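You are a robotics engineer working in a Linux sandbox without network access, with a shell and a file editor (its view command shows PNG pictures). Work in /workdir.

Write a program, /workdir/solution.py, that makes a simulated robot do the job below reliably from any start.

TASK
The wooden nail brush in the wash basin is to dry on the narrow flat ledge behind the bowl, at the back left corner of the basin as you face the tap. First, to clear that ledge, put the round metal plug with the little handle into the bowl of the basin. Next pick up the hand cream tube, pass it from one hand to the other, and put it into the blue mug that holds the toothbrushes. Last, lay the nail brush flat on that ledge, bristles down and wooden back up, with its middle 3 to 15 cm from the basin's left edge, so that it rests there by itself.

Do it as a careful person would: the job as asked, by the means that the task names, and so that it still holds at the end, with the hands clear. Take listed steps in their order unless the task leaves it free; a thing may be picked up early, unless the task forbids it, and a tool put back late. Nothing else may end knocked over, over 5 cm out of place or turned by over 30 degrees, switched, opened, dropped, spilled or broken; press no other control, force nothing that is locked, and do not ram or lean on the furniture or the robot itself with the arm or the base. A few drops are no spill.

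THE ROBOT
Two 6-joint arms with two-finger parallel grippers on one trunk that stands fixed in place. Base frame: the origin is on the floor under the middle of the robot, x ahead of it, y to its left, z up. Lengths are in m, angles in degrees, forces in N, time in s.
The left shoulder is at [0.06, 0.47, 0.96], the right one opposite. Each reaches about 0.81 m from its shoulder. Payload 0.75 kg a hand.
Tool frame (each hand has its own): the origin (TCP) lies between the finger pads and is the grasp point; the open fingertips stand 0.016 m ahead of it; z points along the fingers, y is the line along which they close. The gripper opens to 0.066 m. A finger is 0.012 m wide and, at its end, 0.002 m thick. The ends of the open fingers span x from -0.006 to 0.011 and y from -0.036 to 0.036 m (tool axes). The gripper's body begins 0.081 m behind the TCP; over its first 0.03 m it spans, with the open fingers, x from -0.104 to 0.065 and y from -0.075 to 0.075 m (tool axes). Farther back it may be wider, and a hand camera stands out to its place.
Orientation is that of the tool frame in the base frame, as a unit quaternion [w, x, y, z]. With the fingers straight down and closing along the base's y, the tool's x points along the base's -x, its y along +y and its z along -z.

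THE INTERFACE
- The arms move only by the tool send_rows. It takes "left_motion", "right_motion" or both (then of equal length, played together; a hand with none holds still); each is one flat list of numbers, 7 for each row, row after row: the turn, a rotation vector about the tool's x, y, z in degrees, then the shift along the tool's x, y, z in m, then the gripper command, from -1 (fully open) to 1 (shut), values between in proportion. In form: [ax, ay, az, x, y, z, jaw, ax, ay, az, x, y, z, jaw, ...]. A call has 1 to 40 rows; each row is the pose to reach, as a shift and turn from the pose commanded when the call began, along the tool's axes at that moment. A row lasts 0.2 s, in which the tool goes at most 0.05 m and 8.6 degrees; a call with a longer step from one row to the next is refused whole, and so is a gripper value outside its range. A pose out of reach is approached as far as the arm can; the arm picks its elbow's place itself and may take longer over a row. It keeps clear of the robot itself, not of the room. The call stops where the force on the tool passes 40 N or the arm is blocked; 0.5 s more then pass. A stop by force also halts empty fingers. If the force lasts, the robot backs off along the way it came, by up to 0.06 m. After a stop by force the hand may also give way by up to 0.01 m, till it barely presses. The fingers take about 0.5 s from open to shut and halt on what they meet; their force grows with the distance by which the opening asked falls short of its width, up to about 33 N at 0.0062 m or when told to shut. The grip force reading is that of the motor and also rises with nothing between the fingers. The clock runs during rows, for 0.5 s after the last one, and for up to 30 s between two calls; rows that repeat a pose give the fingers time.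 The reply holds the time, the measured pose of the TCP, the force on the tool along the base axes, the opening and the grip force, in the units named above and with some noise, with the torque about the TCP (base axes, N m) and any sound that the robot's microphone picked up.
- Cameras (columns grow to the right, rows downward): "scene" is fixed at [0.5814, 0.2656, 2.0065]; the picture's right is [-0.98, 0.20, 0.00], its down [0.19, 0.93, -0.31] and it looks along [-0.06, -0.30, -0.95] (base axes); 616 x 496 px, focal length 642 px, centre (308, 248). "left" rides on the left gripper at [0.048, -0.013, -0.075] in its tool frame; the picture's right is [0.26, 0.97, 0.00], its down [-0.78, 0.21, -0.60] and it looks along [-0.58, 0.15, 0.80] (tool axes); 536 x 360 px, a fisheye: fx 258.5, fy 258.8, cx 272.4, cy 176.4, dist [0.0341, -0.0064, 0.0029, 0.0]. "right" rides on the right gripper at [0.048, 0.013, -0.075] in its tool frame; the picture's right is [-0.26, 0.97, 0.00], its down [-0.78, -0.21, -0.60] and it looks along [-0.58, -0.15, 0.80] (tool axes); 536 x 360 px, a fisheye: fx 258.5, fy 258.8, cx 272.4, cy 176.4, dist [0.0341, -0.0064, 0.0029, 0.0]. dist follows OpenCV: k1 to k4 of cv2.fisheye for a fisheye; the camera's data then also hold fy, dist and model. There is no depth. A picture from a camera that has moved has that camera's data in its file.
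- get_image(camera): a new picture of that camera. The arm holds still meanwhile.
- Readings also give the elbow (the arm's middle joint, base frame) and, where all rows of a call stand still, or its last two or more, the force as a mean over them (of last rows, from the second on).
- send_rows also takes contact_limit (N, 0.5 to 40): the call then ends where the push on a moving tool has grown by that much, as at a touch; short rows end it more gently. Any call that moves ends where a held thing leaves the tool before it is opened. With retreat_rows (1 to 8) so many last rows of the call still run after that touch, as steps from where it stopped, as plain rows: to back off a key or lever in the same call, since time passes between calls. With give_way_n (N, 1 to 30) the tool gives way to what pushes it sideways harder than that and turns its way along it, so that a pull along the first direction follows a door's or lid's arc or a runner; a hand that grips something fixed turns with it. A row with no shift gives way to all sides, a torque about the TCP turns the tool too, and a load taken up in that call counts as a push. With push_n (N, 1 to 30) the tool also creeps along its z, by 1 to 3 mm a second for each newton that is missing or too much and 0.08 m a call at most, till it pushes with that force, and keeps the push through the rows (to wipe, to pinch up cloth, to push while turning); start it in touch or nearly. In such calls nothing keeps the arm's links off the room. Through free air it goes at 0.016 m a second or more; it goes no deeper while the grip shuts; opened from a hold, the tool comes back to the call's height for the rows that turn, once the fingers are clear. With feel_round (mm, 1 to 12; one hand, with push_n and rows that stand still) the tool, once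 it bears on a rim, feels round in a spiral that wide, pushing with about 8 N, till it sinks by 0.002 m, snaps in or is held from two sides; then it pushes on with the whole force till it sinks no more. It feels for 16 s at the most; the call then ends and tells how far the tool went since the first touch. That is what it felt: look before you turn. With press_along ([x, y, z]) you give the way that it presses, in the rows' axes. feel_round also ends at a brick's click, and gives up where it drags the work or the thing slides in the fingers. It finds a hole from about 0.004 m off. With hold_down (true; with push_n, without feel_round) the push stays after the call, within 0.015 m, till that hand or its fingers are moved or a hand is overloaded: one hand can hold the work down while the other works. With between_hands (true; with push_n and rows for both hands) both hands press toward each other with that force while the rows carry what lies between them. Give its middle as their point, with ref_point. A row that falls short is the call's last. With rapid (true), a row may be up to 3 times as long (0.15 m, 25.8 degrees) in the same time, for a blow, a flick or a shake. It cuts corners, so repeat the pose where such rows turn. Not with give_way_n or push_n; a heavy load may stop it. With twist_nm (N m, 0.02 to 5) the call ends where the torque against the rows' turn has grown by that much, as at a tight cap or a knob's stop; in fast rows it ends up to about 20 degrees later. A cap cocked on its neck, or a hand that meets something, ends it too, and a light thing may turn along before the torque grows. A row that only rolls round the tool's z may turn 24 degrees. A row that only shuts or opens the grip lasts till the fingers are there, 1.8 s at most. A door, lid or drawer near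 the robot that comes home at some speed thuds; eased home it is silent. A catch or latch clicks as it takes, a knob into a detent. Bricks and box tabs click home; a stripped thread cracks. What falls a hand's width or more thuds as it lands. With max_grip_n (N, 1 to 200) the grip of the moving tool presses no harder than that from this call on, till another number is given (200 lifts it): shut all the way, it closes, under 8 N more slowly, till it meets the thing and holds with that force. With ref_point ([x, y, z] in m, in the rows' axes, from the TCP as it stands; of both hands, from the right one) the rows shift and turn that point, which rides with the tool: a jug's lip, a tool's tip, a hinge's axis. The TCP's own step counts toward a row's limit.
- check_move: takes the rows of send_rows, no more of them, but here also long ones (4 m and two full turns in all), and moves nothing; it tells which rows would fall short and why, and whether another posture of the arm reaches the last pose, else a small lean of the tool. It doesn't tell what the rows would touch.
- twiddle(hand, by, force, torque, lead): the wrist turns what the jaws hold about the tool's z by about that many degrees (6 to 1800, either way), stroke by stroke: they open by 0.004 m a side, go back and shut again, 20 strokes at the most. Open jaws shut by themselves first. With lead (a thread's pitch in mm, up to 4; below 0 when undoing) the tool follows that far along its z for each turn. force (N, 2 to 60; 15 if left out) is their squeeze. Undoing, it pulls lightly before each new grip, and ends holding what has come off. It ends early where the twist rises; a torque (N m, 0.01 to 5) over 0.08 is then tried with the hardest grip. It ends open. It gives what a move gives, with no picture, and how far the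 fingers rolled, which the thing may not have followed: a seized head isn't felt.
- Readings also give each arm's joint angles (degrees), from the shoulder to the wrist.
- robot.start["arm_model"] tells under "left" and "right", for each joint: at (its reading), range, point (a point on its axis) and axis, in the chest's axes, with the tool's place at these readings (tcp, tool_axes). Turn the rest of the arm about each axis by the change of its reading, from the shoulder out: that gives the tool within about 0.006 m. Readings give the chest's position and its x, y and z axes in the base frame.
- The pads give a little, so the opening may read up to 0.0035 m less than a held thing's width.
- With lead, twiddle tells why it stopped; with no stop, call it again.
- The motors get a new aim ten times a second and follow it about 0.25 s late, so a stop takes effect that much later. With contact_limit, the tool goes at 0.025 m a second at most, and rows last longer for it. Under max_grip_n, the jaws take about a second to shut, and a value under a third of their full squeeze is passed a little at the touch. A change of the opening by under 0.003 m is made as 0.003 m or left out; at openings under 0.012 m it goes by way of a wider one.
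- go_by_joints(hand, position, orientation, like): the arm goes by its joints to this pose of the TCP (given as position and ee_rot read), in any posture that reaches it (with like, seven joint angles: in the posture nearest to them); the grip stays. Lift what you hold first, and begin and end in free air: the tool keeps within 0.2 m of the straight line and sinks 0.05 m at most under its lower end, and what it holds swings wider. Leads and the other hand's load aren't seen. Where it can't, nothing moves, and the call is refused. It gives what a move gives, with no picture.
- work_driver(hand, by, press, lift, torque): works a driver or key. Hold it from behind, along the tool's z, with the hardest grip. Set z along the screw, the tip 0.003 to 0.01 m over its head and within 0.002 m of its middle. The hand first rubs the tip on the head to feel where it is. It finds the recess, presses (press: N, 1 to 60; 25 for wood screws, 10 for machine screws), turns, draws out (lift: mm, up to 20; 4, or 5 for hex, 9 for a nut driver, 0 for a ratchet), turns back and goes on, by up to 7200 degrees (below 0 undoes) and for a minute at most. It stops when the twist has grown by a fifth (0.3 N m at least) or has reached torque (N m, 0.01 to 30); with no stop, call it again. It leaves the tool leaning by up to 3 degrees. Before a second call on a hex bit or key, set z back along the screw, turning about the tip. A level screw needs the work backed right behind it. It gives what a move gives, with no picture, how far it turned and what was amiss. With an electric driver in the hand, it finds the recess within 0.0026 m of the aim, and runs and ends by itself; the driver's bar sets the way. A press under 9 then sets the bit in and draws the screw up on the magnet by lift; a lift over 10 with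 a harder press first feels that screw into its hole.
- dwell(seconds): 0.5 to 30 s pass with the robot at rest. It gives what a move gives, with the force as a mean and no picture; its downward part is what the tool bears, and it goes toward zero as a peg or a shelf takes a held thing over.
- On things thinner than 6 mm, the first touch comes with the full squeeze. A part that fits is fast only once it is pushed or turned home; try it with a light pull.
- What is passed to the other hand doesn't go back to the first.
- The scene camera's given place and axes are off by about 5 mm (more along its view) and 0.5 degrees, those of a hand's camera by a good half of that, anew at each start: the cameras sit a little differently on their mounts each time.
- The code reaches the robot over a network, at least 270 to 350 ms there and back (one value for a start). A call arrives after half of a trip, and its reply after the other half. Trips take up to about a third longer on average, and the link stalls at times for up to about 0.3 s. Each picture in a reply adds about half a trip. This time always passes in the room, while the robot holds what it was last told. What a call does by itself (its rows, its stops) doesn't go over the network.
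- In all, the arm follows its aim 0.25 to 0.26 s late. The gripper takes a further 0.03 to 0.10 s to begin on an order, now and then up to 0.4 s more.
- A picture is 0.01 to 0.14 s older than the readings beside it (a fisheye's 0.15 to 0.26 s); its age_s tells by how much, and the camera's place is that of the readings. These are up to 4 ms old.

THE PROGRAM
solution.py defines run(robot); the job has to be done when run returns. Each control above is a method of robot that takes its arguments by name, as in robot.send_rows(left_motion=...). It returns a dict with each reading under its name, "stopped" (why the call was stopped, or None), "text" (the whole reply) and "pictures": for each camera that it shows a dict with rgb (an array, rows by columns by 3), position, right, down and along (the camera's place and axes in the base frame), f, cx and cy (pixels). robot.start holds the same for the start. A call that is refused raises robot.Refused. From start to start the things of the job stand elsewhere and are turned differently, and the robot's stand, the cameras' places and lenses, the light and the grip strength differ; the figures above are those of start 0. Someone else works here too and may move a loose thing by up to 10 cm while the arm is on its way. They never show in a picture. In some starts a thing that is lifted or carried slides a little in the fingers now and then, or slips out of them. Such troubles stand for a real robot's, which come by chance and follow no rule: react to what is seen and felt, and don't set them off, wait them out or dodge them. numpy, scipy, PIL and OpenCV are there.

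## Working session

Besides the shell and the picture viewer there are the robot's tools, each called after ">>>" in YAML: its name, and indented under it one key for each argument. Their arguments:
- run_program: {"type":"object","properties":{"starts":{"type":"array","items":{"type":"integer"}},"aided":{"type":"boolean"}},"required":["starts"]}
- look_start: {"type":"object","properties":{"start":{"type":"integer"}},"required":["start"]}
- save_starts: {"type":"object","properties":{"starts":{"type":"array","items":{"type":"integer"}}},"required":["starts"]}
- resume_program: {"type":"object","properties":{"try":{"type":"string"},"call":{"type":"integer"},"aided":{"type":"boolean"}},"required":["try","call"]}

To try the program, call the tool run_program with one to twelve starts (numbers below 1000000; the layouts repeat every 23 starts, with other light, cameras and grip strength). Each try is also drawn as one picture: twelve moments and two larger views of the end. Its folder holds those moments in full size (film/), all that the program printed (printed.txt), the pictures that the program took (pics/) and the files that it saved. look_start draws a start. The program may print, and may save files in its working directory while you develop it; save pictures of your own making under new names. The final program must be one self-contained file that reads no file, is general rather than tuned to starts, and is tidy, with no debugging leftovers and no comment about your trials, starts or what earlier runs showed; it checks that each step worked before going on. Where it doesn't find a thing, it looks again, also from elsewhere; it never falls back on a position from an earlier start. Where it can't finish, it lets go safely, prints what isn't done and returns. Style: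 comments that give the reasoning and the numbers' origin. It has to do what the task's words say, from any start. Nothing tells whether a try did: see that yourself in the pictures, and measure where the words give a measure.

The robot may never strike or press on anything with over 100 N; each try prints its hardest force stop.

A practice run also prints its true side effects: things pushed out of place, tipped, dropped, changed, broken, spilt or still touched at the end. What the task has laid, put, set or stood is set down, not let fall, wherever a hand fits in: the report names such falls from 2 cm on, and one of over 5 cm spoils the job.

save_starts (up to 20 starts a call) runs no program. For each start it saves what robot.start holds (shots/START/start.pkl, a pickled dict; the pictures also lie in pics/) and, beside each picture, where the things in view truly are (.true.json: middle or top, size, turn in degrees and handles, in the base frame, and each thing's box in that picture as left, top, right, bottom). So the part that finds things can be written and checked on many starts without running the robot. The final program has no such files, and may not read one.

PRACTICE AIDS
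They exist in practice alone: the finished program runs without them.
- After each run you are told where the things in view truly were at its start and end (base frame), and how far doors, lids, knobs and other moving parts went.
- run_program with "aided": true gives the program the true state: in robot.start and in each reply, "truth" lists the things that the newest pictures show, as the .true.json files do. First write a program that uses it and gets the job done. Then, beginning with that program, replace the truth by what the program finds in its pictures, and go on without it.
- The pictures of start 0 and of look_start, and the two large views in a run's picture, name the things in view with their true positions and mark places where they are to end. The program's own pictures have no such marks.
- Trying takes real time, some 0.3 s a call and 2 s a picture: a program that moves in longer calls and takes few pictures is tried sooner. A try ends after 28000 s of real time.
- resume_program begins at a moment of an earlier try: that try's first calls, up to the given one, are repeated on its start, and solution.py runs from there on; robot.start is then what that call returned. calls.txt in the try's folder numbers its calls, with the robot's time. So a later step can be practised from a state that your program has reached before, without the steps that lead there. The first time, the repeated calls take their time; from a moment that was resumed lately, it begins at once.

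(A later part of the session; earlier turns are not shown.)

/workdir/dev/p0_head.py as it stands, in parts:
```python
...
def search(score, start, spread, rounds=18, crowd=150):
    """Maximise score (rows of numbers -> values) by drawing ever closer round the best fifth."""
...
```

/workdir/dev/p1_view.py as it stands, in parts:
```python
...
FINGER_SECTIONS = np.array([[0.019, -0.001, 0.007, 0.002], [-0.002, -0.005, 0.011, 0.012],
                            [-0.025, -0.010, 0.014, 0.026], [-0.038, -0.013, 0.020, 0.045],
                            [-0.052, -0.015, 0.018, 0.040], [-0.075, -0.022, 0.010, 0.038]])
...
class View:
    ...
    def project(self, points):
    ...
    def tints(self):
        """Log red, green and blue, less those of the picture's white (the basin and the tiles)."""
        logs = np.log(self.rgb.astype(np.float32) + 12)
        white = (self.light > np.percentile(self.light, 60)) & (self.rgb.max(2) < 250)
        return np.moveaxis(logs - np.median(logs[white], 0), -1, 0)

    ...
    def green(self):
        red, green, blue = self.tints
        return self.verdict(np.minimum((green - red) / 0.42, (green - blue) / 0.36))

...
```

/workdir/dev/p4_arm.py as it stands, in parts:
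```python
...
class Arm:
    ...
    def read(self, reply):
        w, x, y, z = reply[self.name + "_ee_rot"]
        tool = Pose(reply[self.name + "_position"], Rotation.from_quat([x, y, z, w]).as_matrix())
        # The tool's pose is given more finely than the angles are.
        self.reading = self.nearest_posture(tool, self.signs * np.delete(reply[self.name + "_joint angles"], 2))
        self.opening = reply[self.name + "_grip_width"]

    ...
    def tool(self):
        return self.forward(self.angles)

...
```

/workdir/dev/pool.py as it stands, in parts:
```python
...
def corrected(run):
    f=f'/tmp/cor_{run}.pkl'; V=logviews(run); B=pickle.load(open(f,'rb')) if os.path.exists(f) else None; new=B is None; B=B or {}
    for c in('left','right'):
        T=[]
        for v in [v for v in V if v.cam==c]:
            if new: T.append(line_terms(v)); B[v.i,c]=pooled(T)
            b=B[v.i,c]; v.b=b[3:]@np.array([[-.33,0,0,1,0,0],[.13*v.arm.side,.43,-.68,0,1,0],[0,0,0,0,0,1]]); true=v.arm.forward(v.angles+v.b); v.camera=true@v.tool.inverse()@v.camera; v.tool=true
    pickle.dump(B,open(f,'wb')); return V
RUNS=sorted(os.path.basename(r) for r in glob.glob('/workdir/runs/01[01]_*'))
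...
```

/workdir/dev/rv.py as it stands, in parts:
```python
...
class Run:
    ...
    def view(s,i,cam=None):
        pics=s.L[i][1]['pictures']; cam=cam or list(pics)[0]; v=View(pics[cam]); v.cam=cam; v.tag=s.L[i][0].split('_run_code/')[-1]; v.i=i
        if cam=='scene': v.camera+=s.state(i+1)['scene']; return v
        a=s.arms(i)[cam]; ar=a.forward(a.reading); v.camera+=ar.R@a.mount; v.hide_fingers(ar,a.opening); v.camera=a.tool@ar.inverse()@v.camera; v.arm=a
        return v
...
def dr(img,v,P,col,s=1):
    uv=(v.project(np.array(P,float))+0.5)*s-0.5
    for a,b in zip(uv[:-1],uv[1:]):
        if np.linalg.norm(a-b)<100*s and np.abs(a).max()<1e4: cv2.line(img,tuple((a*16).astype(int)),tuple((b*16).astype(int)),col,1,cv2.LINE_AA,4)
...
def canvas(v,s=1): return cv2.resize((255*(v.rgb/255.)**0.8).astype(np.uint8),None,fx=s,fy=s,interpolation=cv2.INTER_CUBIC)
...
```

View /tmp/a.png

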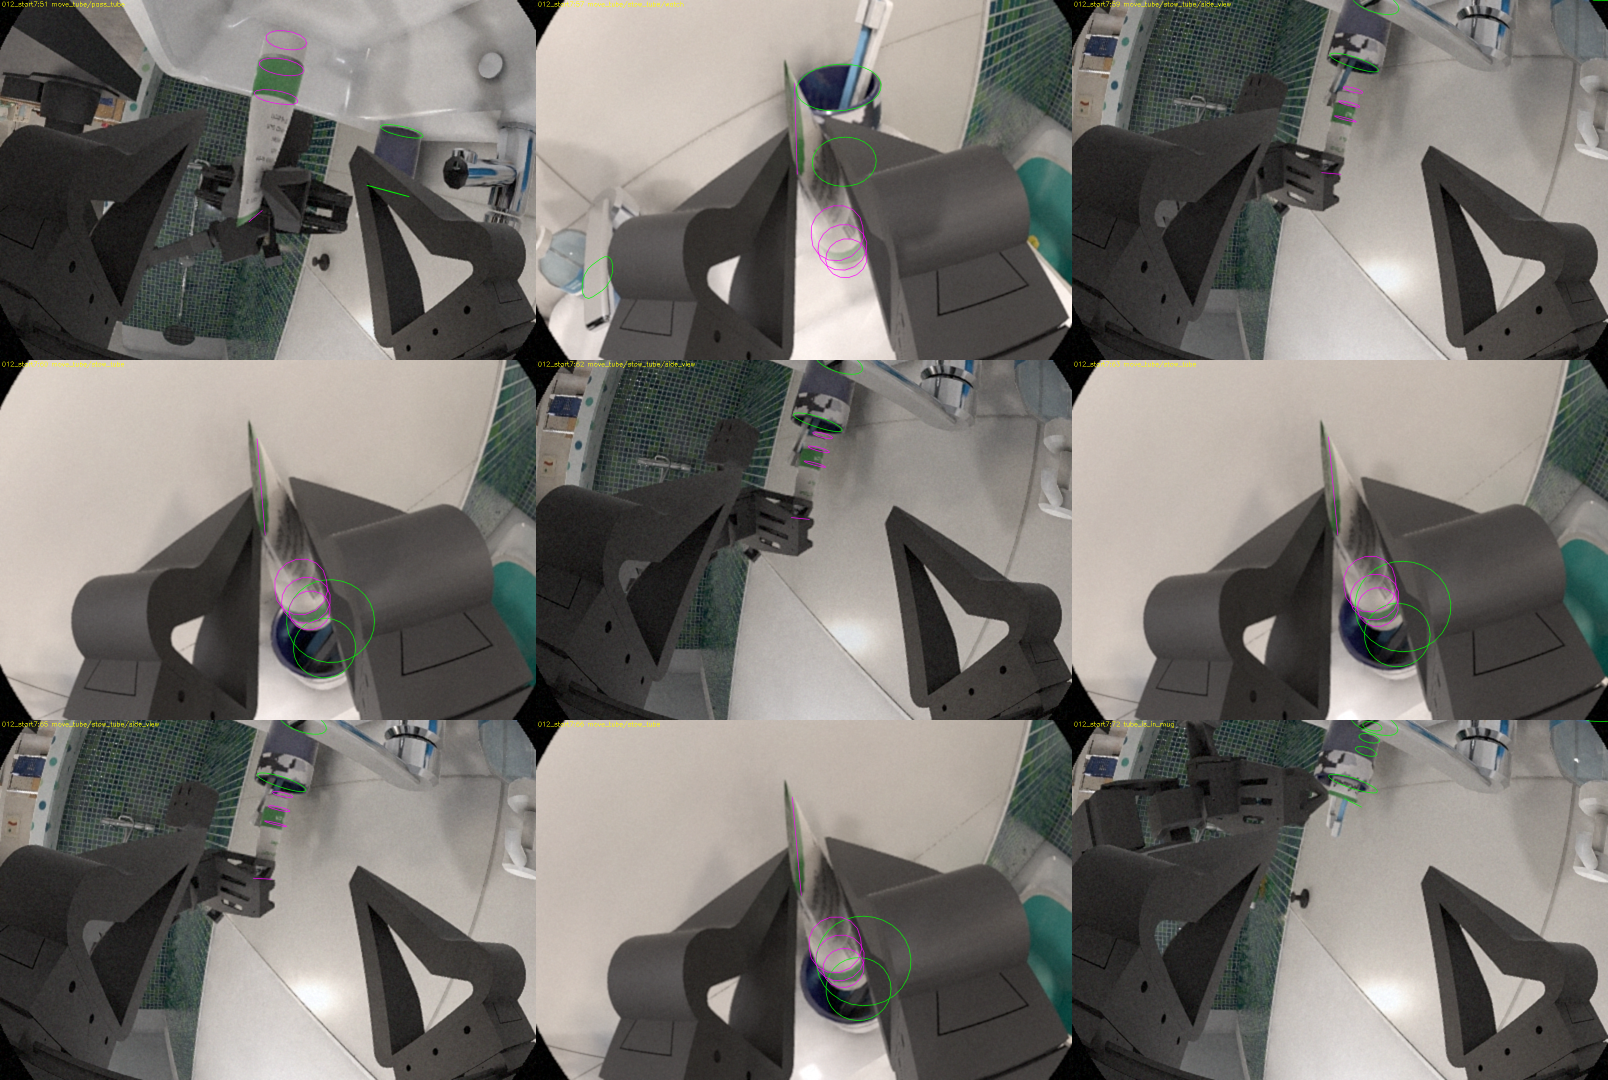

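```bash
cd /workdir/dev; cat pool.py t17.py common.py | cut -c1-260; ls /workdir/runs | tr '\n' ' '
```

```text
from lv import *
def line_terms(v):
    n,size=v.lines()
    ch=v.arm.links(v.angles); J=np.radians(np.array([UP,ch[0].y,ch[1].y,ch[2].z,ch[3].y,ch[4].z])); J[3:]=np.array([[-.33,0,0,1,0,0],[.13*v.arm.side,.43,-.68,0,1,0],[0,0,0,0,0,1]])@J
    return n, np.cross(J[None,3:],n[:,None]), size
def pooled(terms,start=np.zeros(6)):
    n,A,size=(np.concatenate(x) for x in zip(*terms)); slack=np.hypot(0.008,0.7/size); S=np.array([3.,3,3])
    def ag(b,w):
        miss=np.abs(n+np.tensordot(b,A,(1,1))).min(-1); return np.exp(-.5*miss**2/(slack**2+w**2))@np.minimum(size/30,2)/np.sqrt(len(terms))-.5*((b/S)**2).sum(1)
    b=search(lambda t:ag(t,.015),np.zeros(3),S,6,150)[0]; return np.r_[0,0,0,search(lambda t:ag(t,0),b,S/4,8,60)[0]]
def corrected(run):
    f=f'/tmp/cor_{run}.pkl'; V=logviews(run); B=pickle.load(open(f,'rb')) if os.path.exists(f) else None; new=B is None; B=B or {}
    for c in('left','right'):
        T=[]
        for v in [v for v in V if v.cam==c]:
            if new: T.append(line_terms(v)); B[v.i,c]=pooled(T)
            b=B[v.i,c]; v.b=b[3:]@np.array([[-.33,0,0,1,0,0],[.13*v.arm.side,.43,-.68,0,1,0],[0,0,0,0,0,1]]); true=v.arm.forward(v.angles+v.b); v.camera=true@v.tool.inverse()@v.camera; v.tool=true
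    pickle.dump(B,open(f,'wb')); return V
RUNS=sorted(os.path.basename(r) for r in glob.glob('/workdir/runs/01[01]_*'))
if __name__=='__main__':
    for run in RUNS:
        V=corrected(run)
        for c in('left','right'):
            W=[v for v in V if v.cam==c]; print(run,c[0],*[W[min(k,len(W)-1)].b[3:].round(1) for k in (0,1,4,-1)],W[-1].b[:3].round(1))
from pool import *
rng=np.random.default_rng(0)
name=sys.argv[1]; tag=sys.argv[2].replace('_',' '); cam=sys.argv[3]
H={'plug':.012,'tube':.04,'brush':.024,'mug':.1}
def overlay(im,v,name,P,s=1,col=(255,0,0)):
    for part in LOOKS[name]:
        if isinstance(part,Drum):
            for r in part.rims: dr(im,v,P(r),col,s)
        elif isinstance(part,Contour): dr(im,v,P(part.points),col,s)
        elif isinstance(part,Stripe): dr(im,v,P(part.points[5:-5]),col,s)
        elif not part.plain:
            for sec in part.sections: dr(im,v,P(ring(*sec,32)),col,s)
ims=[]; E=[]; R=[]; Q=[]
for run in RUNS:
    V=[v for v in corrected(run) if v.tag==tag and v.cam==cam]; line=run[-7:]
    for v in (V[:4] if name!='mug' else V[-1:]):
        T=true_pose(v.T,name)
        if v.T[NAMES[name]]['tilt']>(10 if cam=='left' or name=='mug' else 45): continue
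        if cam=='right' and name=='tube':
            lv=[u for u in corrected(run) if u.tag=='held tube' and u.cam=='left'][0]; L=v.tools['left']; R0=L.R@lv.tools['left'].R.T@true_pose(lv.T,'tube').R; T=Pose(np.array(v.T['cream tube']['centre'])-.0625*R0[:,2],R0); H['tube']=.1
        g=Pose(T.p+rng.normal(0,1,3)*[.005,.005,.002],about_z(rng.normal(0,8))@T.R); t=time.time()
        P=fit(LOOKS[name],[v],g,[.008,.008,.006],[1.5,1.5,15] if cam=='left' or name=='mug' else 4,H[name]); q=borne_out(LOOKS[name] if cam=='left' or name=='mug' else [CRIMP],[v],P); t=time.time()-t
        e=P.at(H[name]*UP)-T.at(H[name]*UP); d=T.at(H[name]*UP)-v.camera.p
        et=e@v.tool.R*1000; line+=' | %3.0f %3.0f %3.0f y%3.0f q%.2f'%(*et,wrap(heading_of(P.x)-heading_of(T.x),180) if name in('tube','brush') else 0,q); E.append((length(d),e@unit(d)*1000,*et)); Q.append(q); R.append((run,v.i,v.cam,v.angles,v.b,e,length(d),v
        im=canvas(v,2); overlay(im,v,name,P,2); ims.append(crop(im,v,P.at((.06 if name=='tube' else H[name])*UP),{'plug':.04,'tube':.08,'brush':.06,'mug':.08}[name],2,190,run[-7:]))
    if len(sys.argv)>4: print(line)
E=np.array(E); print(name,cam,'t %.2f'%t,'q',np.percentile(Q,[0,10,50,100]))
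for a,b in((0,.095),(.095,.12),(.12,.15),(.15,.5)):
    k=(E[:,0]>a)&(E[:,0]<b)
    if k.any(): print(a,b,k.sum(),'mean',E[k,1:].mean(0).round(1),'sd',E[k,1:].std(0).round(1))
sheet(ims[:32],8,'/tmp/a.png')
pickle.dump(R,open(f'/tmp/res_{name}_{cam}.pkl','wb'))
import json, pickle, numpy as np, cv2
def shot(s):
    d=pickle.load(open(f'/workdir/shots/{s}/start.pkl','rb'))
    T={}
    for c in ('scene','left','right'):
        for th in json.load(open(f'/workdir/shots/{s}/pics/000_{c}.true.json'))['things']: T.setdefault(th['name'],th)
    return d,T
def project(p,P):
    Q=(np.asarray(P,float)-p['position'])@np.array([p['right'],p['down'],p['along']]).T
    if p.get('model')=='fisheye':
        r=np.hypot(Q[...,0],Q[...,1])+1e-12; t=np.arctan2(r,Q[...,2]); k=p['dist']
        d=t*(1+k[0]*t**2+k[1]*t**4+k[2]*t**6+k[3]*t**8)
        return np.stack([p['cx']+p['f']*d*Q[...,0]/r,p['cy']+p['fy']*d*Q[...,1]/r],-1)
    return np.stack([p['cx']+p['f']*Q[...,0]/Q[...,2],p['cy']+p['f']*Q[...,1]/Q[...,2]],-1)
def rect(p,x0,x1,y0,y1,z,res=0.001):
    # rows: x descending (wall at the top); columns: y descending (left at left)
    X,Y=np.meshgrid(np.arange(x1,x0,-res),np.arange(y1,y0,-res),indexing='ij')
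    uv=project(p,np.stack([X,Y,np.full_like(X,z)],-1)).astype(np.float32)
    return cv2.remap(p['rgb'],uv[...,0],uv[...,1],cv2.INTER_CUBIC)
def rrect(x0,x1,hy,r,z,n=12):
    P=[]
    for cx,cy,a in ((x1-r,hy-r,0),(x0+r,hy-r,90),(x0+r,-hy+r,180),(x1-r,-hy+r,270)):
        t=np.radians(a+np.linspace(0,90,n)); P+=list(np.c_[cx+r*np.cos(t),cy+r*np.sin(t),np.full(n,z)])
    P=np.array(P+P[:1]); out=[]
    for a,b in zip(P[:-1],P[1:]):
        k=max(1,int(np.linalg.norm(b-a)/0.005)); out+=[a+(b-a)*i/k for i in range(k)]
    return np.array(out)
def circ(c,r,n=48):
    t=np.linspace(0,2*np.pi,n); return np.array(c)+np.c_[r*np.cos(t),r*np.sin(t),0*t]
def draw(img,p,P,col,s=1):
    uv=(project(p,P)+0.5)*s-0.5
    for a,b in zip(uv[:-1],uv[1:]):
        if np.linalg.norm(a-b)<100*s and np.abs(a).max()<1e4: cv2.line(img,tuple((a*16).astype(int)),tuple((b*16).astype(int)),col,1,cv2.LINE_AA,4)
def tr(r):
    t=r.get('truth')
    if isinstance(t,dict): t=t.get('things',t)
    return {x['name']:x for x in t}
def grid(ims,cols,out):
    h=max(i.shape[0] for i in ims);w=max(i.shape[1] for i in ims);rows=(len(ims)+cols-1)//cols
    W=np.zeros((h*rows,w*cols,3),np.uint8)
    for k,i in enumerate(ims): W[h*(k//cols):h*(k//cols)+i.shape[0],w*(k%cols):w*(k%cols)+i.shape[1]]=i
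    cv2.imwrite(out,W[...,::-1])
003_start0 004_start7 005_start1 005_start11 005_start7 006_start7 007_start7 008_start7 009_start7 010_start0 010_start1 010_start11 010_start16 011_start1 011_start10 011_start11 011_start14 011_start17 011_start2 011_start21 011_start3 011_start5 011_start9 012_start0 012_start7 
```

```bash
cd /workdir/dev; export OMP_NUM_THREADS=1 OPENBLAS_NUM_THREADS=1
cat > /tmp/q.py <<'EOF'
import sys; sys.path.insert(0,'/workdir/dev')
from pool import *
ims=[]
for run in RUNS:
    V=[v for v in corrected(run) if v.cam=='right' and 0.002<v.w<0.02]
    print(run,[(v.i,v.tag) for v in V])
    for v in V[-1:]:
        ims.append(np.hstack([cv2.resize(x[40:330,220:370],None,fx=1.3,fy=1.3) for x in (canvas(v,1,True),np.dstack([v.green[...,1]*255,v.green[...,0]*255,v.greenish*255]).astype(np.uint8))]))
sheet(ims,4,'/tmp/a.png')
EOF
python /tmp/q.py
```

```text
010_start0 [(55, 'held tube'), (60, 'held tube'), (61, 'watch mug'), (63, 'held tube'), (64, 'watch mug'), (66, 'held tube'), (68, 'held tube')]
010_start1 []
010_start11 []
010_start16 [(54, 'held tube'), (59, 'held tube'), (60, 'watch mug'), (62, 'held tube'), (64, 'held tube')]
011_start1 [(55, 'held tube'), (60, 'held tube'), (61, 'watch mug'), (63, 'held tube'), (65, 'held tube')]
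011_start10 [(57, 'held tube'), (62, 'held tube'), (63, 'watch mug'), (65, 'held tube'), (66, 'watch mug'), (68, 'held tube'), (70, 'held tube')]
011_start11 []
011_start14 [(55, 'held tube'), (60, 'held tube'), (61, 'watch mug'), (63, 'held tube'), (64, 'watch mug'), (66, 'held tube'), (70, 'held tube')]
011_start17 [(54, 'held tube'), (60, 'held tube'), (61, 'watch mug'), (64, 'held tube'), (65, 'watch mug'), (67, 'held tube'), (68, 'watch mug'), (70, 'held tube'), (73, 'held tube')]
011_start2 [(59, 'held tube'), (64, 'held tube'), (65, 'watch mug'), (67, 'held tube'), (68, 'watch mug'), (70, 'held tube'), (72, 'held tube')]
011_start21 [(52, 'held tube'), (57, 'held tube'), (58, 'watch mug'), (61, 'held tube'), (62, 'watch mug'), (64, 'held tube'), (66, 'held tube')]
011_start3 [(53, 'held tube'), (58, 'held tube'), (59, 'watch mug'), (61, 'held tube'), (62, 'watch mug'), (64, 'held tube'), (66, 'held tube')]
011_start5 [(51, 'held tube'), (56, 'held tube'), (57, 'watch mug'), (59, 'held tube'), (60, 'watch mug'), (62, 'held tube'), (64, 'held tube')]
011_start9 [(55, 'held tube'), (60, 'held tube'), (61, 'watch mug'), (64, 'held tube'), (65, 'watch mug'), (67, 'held tube'), (69, 'held tube')]
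```

View /tmp/a.png

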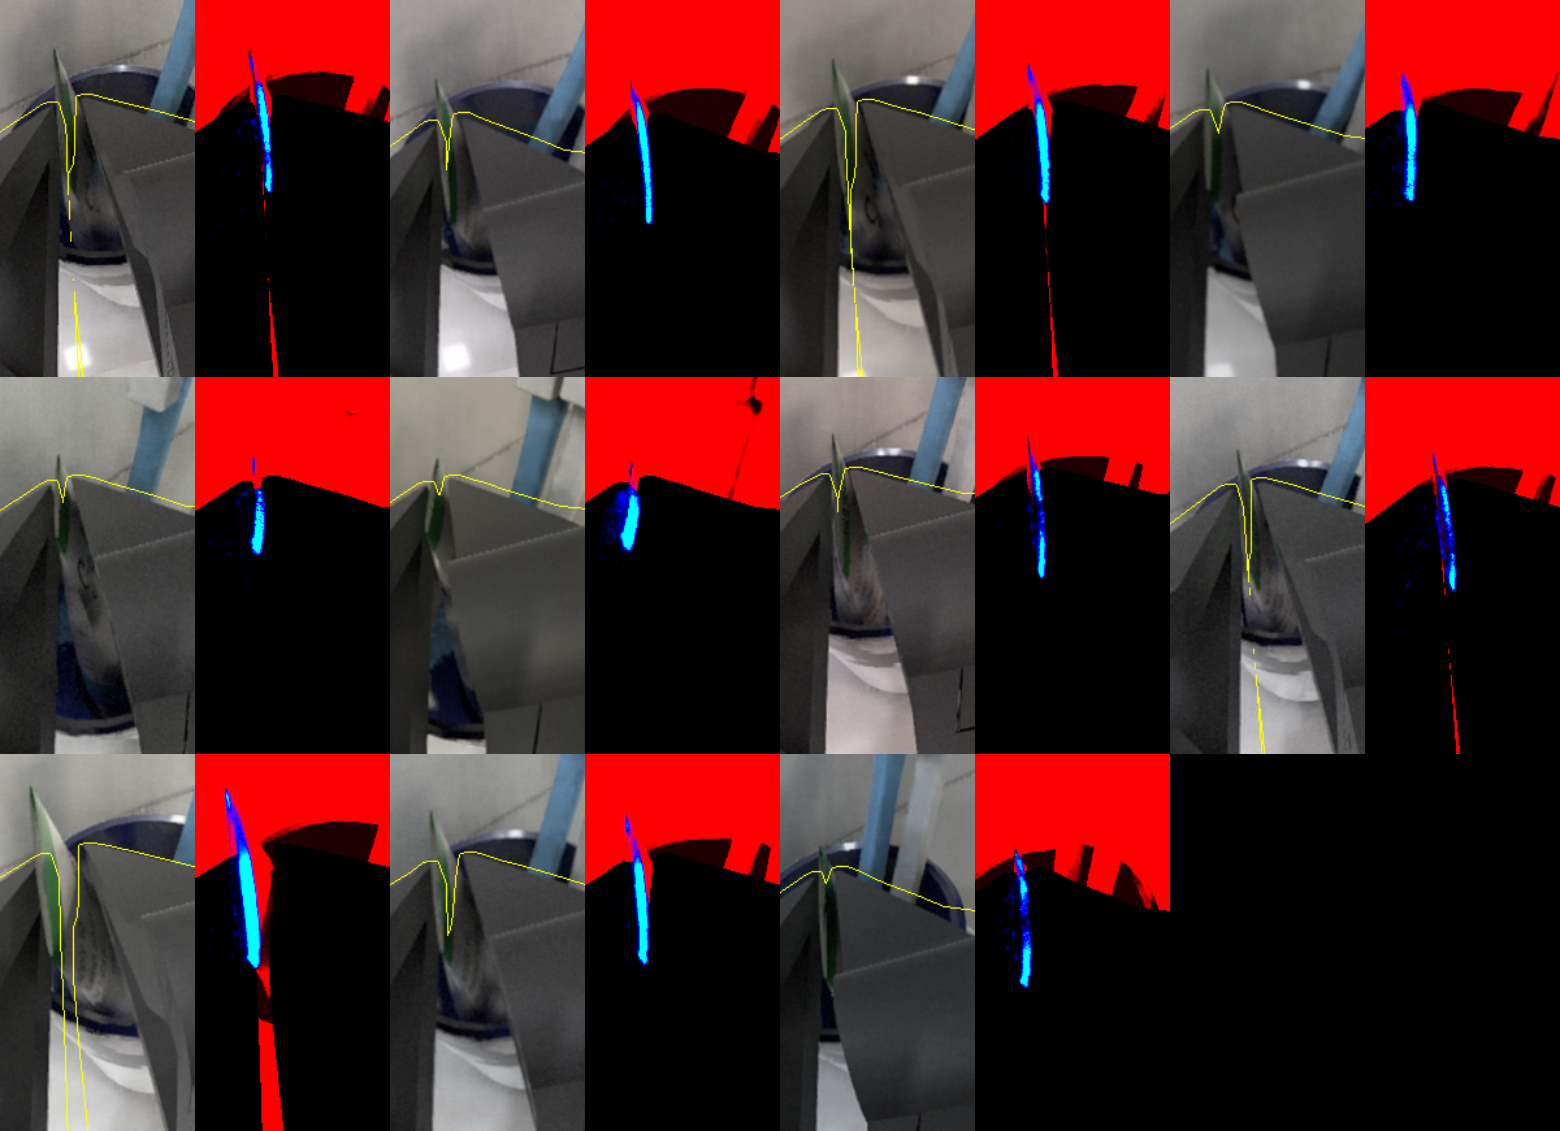

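```bash
cd /workdir/dev; export OMP_NUM_THREADS=1 OPENBLAS_NUM_THREADS=1
cat > /tmp/q.py <<'EOF'
import sys; sys.path.insert(0,'/workdir/dev')
from rv import *
ims=[]
for run,i in(('012_start0',59),('012_start0',147),('012_start0',38),('012_start7',33)):
    R=Run(run); v=R.view(i); a=v.arm; s=2
    im=cv2.resize((255*(v.rgb/255.)**0.55).astype(np.uint8),None,fx=s,fy=s,interpolation=cv2.INTER_CUBIC)
    for side in(-1,1):
        for z,lo,hi,t in FINGER_SECTIONS:
            P=np.array([[x,side*(a.opening/2+sh*t),z] for x,sh in((lo,0),(hi,0),(hi,1),(lo,1),(lo,0))]); P=np.vstack([np.linspace(p,q,8) for p,q in zip(P,P[1:])])
            dr(im,v,a.tool(P),(255,255,0),s)
    cv2.putText(im,f'{v.cam} {a.opening}',(203,132),0,0.6,(255,0,0)); ims.append(im[120:,150:950])
sheet(ims,2,'/tmp/a.png')
EOF
python /tmp/q.py
```

```text
(no output)
```

View /tmp/a.png

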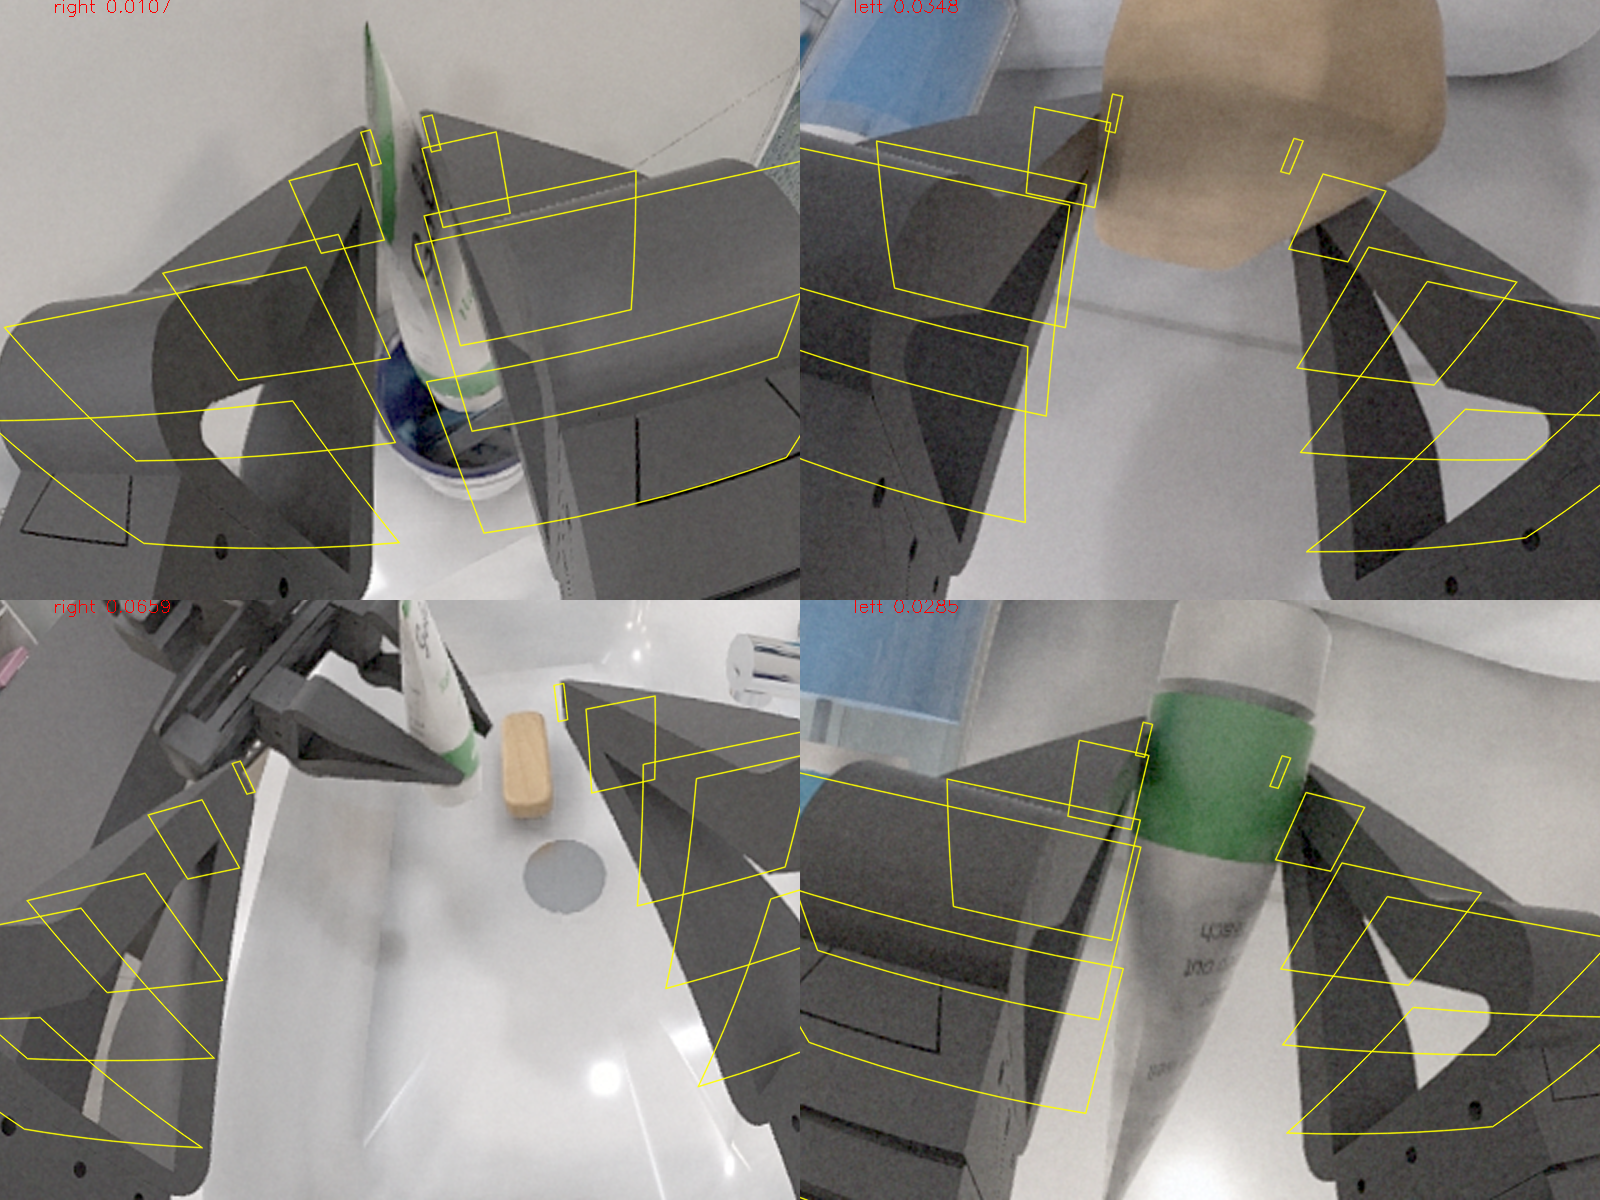

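```bash
cd /workdir/dev; export OMP_NUM_THREADS=1 OPENBLAS_NUM_THREADS=1
cat > t25.py <<'EOF'
from pool import *
rng=np.random.default_rng(1); V=[]
for run in RUNS:
    W=corrected(run)
    for sel in(lambda v:v.cam=='right' and v.w<.02 and v.tag=='held tube',lambda v:v.cam=='left' and v.tag=='held plug',lambda v:v.cam=='left' and v.tag in('watch brush','watch plug'),lambda v:v.cam=='left' and v.tag=='held tube'):
        c=[v for v in W if sel(v)][:2]
        if c: V.append(c[rng.integers(len(c))])
print(len(V))
for v in V:
    l=v.tints.mean(0); v.dark=np.clip((-l-0.62)/0.15,-1,1)[::2,::2].astype(np.float32); r,c=np.indices(v.dark.shape); v.dark[np.hypot(2*c-272,2*r-176)>255]=0
Z=np.array([.019,-.002,-.025,-.038,-.052,-.075])
S0=np.array([[-.001,.007,0,.002],[-.005,.011,0.001,.012],[-.010,.014,.002,.026],[-.013,.020,.003,.045],[-.015,.018,.004,.04],[-.022,.010,.005,.038]])
def mask(v,S):
    z=np.linspace(Z[0],Z[-1],13); lo,hi,a,b=(np.interp(-z,-Z,c) for c in S.T); H=np.zeros(v.dark.shape,np.uint8)
    for side in(-1,1):
        C=np.stack([np.c_[x,side*(v.w/2+y),z] for x in(lo,hi) for y in(a,b)],1); P=(v.project(v.tool(C))/2).round().astype(np.int32)
        for k in range(12): cv2.fillConvexPoly(H,cv2.convexHull(P[k:k+2].reshape(-1,2)),1)
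    return H
def sc(rows): return np.array([np.mean([(mask(v,S0+r.reshape(6,4)*.002)*v.dark).sum() for v in V])-3*(r**2).sum() for r in rows])
b,val=search(sc,np.zeros(24),[1]*24,30,60); S=S0+b.reshape(6,4)*.002; print(S.round(4),val,sc(np.zeros((1,24))))
ims=[]
for v in V[:12]:
    im=canvas(v); m=cv2.resize(mask(v,S),(536,360),interpolation=cv2.INTER_NEAREST); cv2.drawContours(im,cv2.findContours(m,cv2.RETR_LIST,cv2.CHAIN_APPROX_NONE)[0],-1,(255,255,0),1); ims.append(im[70:])
sheet(ims,3,'/tmp/a.png')
EOF
time python t25.py
```

```text
50
[[-0.001  0.007 -0.003  0.003]
 [-0.002  0.012  0.     0.01 ]
 [-0.012  0.013  0.003  0.029]
 [-0.015  0.02   0.004  0.042]
 [-0.021  0.017  0.007  0.035]
 [-0.021  0.01   0.009  0.038]] 13665.345495001602 [13394.605]
real	0m24.940s
user	0m24.506s
sys	0m0.428s
```

View /tmp/a.png

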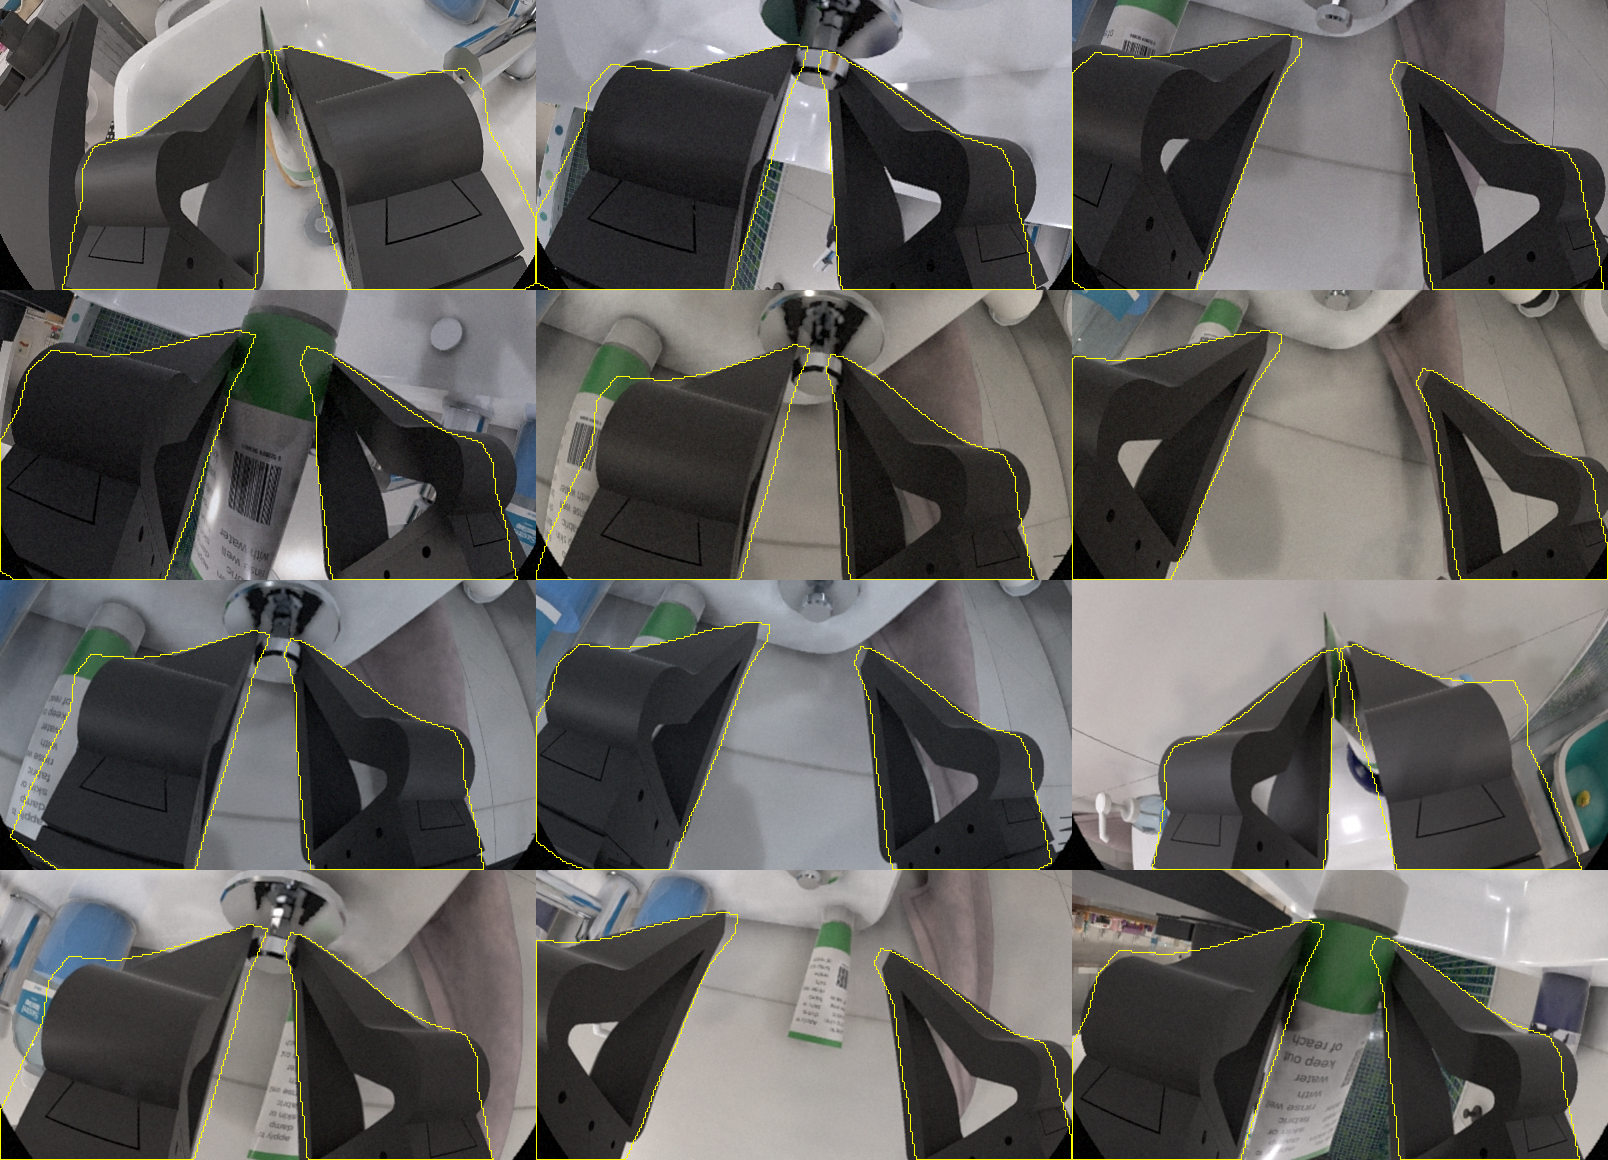

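```bash
cd /workdir/dev; export OMP_NUM_THREADS=1 OPENBLAS_NUM_THREADS=1
python - <<'EOF'
s=open('t25.py').read()
s=s.replace("S0=np.array([[-.001,.007,0,.002],[-.005,.011,0.001,.012],[-.010,.014,.002,.026],[-.013,.020,.003,.045],[-.015,.018,.004,.04],[-.022,.010,.005,.038]])",
"S0=np.array([[-.001,.007,0,0,.002],[-.004,.011,0.001,.001,.011],[-.011,.014,.003,.004,.028],[-.015,.020,.004,.008,.043],[-.02,.018,.006,.012,.038],[-.021,.010,.008,.012,.038]]); F=np.ones((6,5)); F[0]=0; F[1,2:4]=0")
s=s.replace("lo,hi,a,b=","lo,hi,a,a2,b=").replace("for x in(lo,hi) for y in(a,b)]","for x,y in((lo,a),(hi,a2),(lo,b),(hi,b))]").replace("reshape(6,4)*.002","reshape(6,5)*.002*F").replace("24","30").replace("[1]*30,30,60","[1]*30,50,80")
s=s.replace("r,c=np.indices","v.dark[np.ptp(v.tints,axis=0)[::2,::2]>.3]=-.5; r,c=np.indices").replace("-3*(r**2)","-1*(r**2)")
open('t25.py','w').write(s)
EOF
time python t25.py
```

```text
50
[[-0.001  0.007  0.     0.     0.002]
 [-0.005  0.013  0.001  0.001  0.009]
 [-0.015  0.013  0.005  0.007  0.026]
 [-0.022  0.022  0.006  0.006  0.038]
 [-0.023  0.023  0.007  0.007  0.03 ]
 [-0.022  0.004  0.012  0.011  0.04 ]] 13822.390499401245 [13514.771]
real	0m51.338s
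user	0m50.964s
sys	0m0.358s
```

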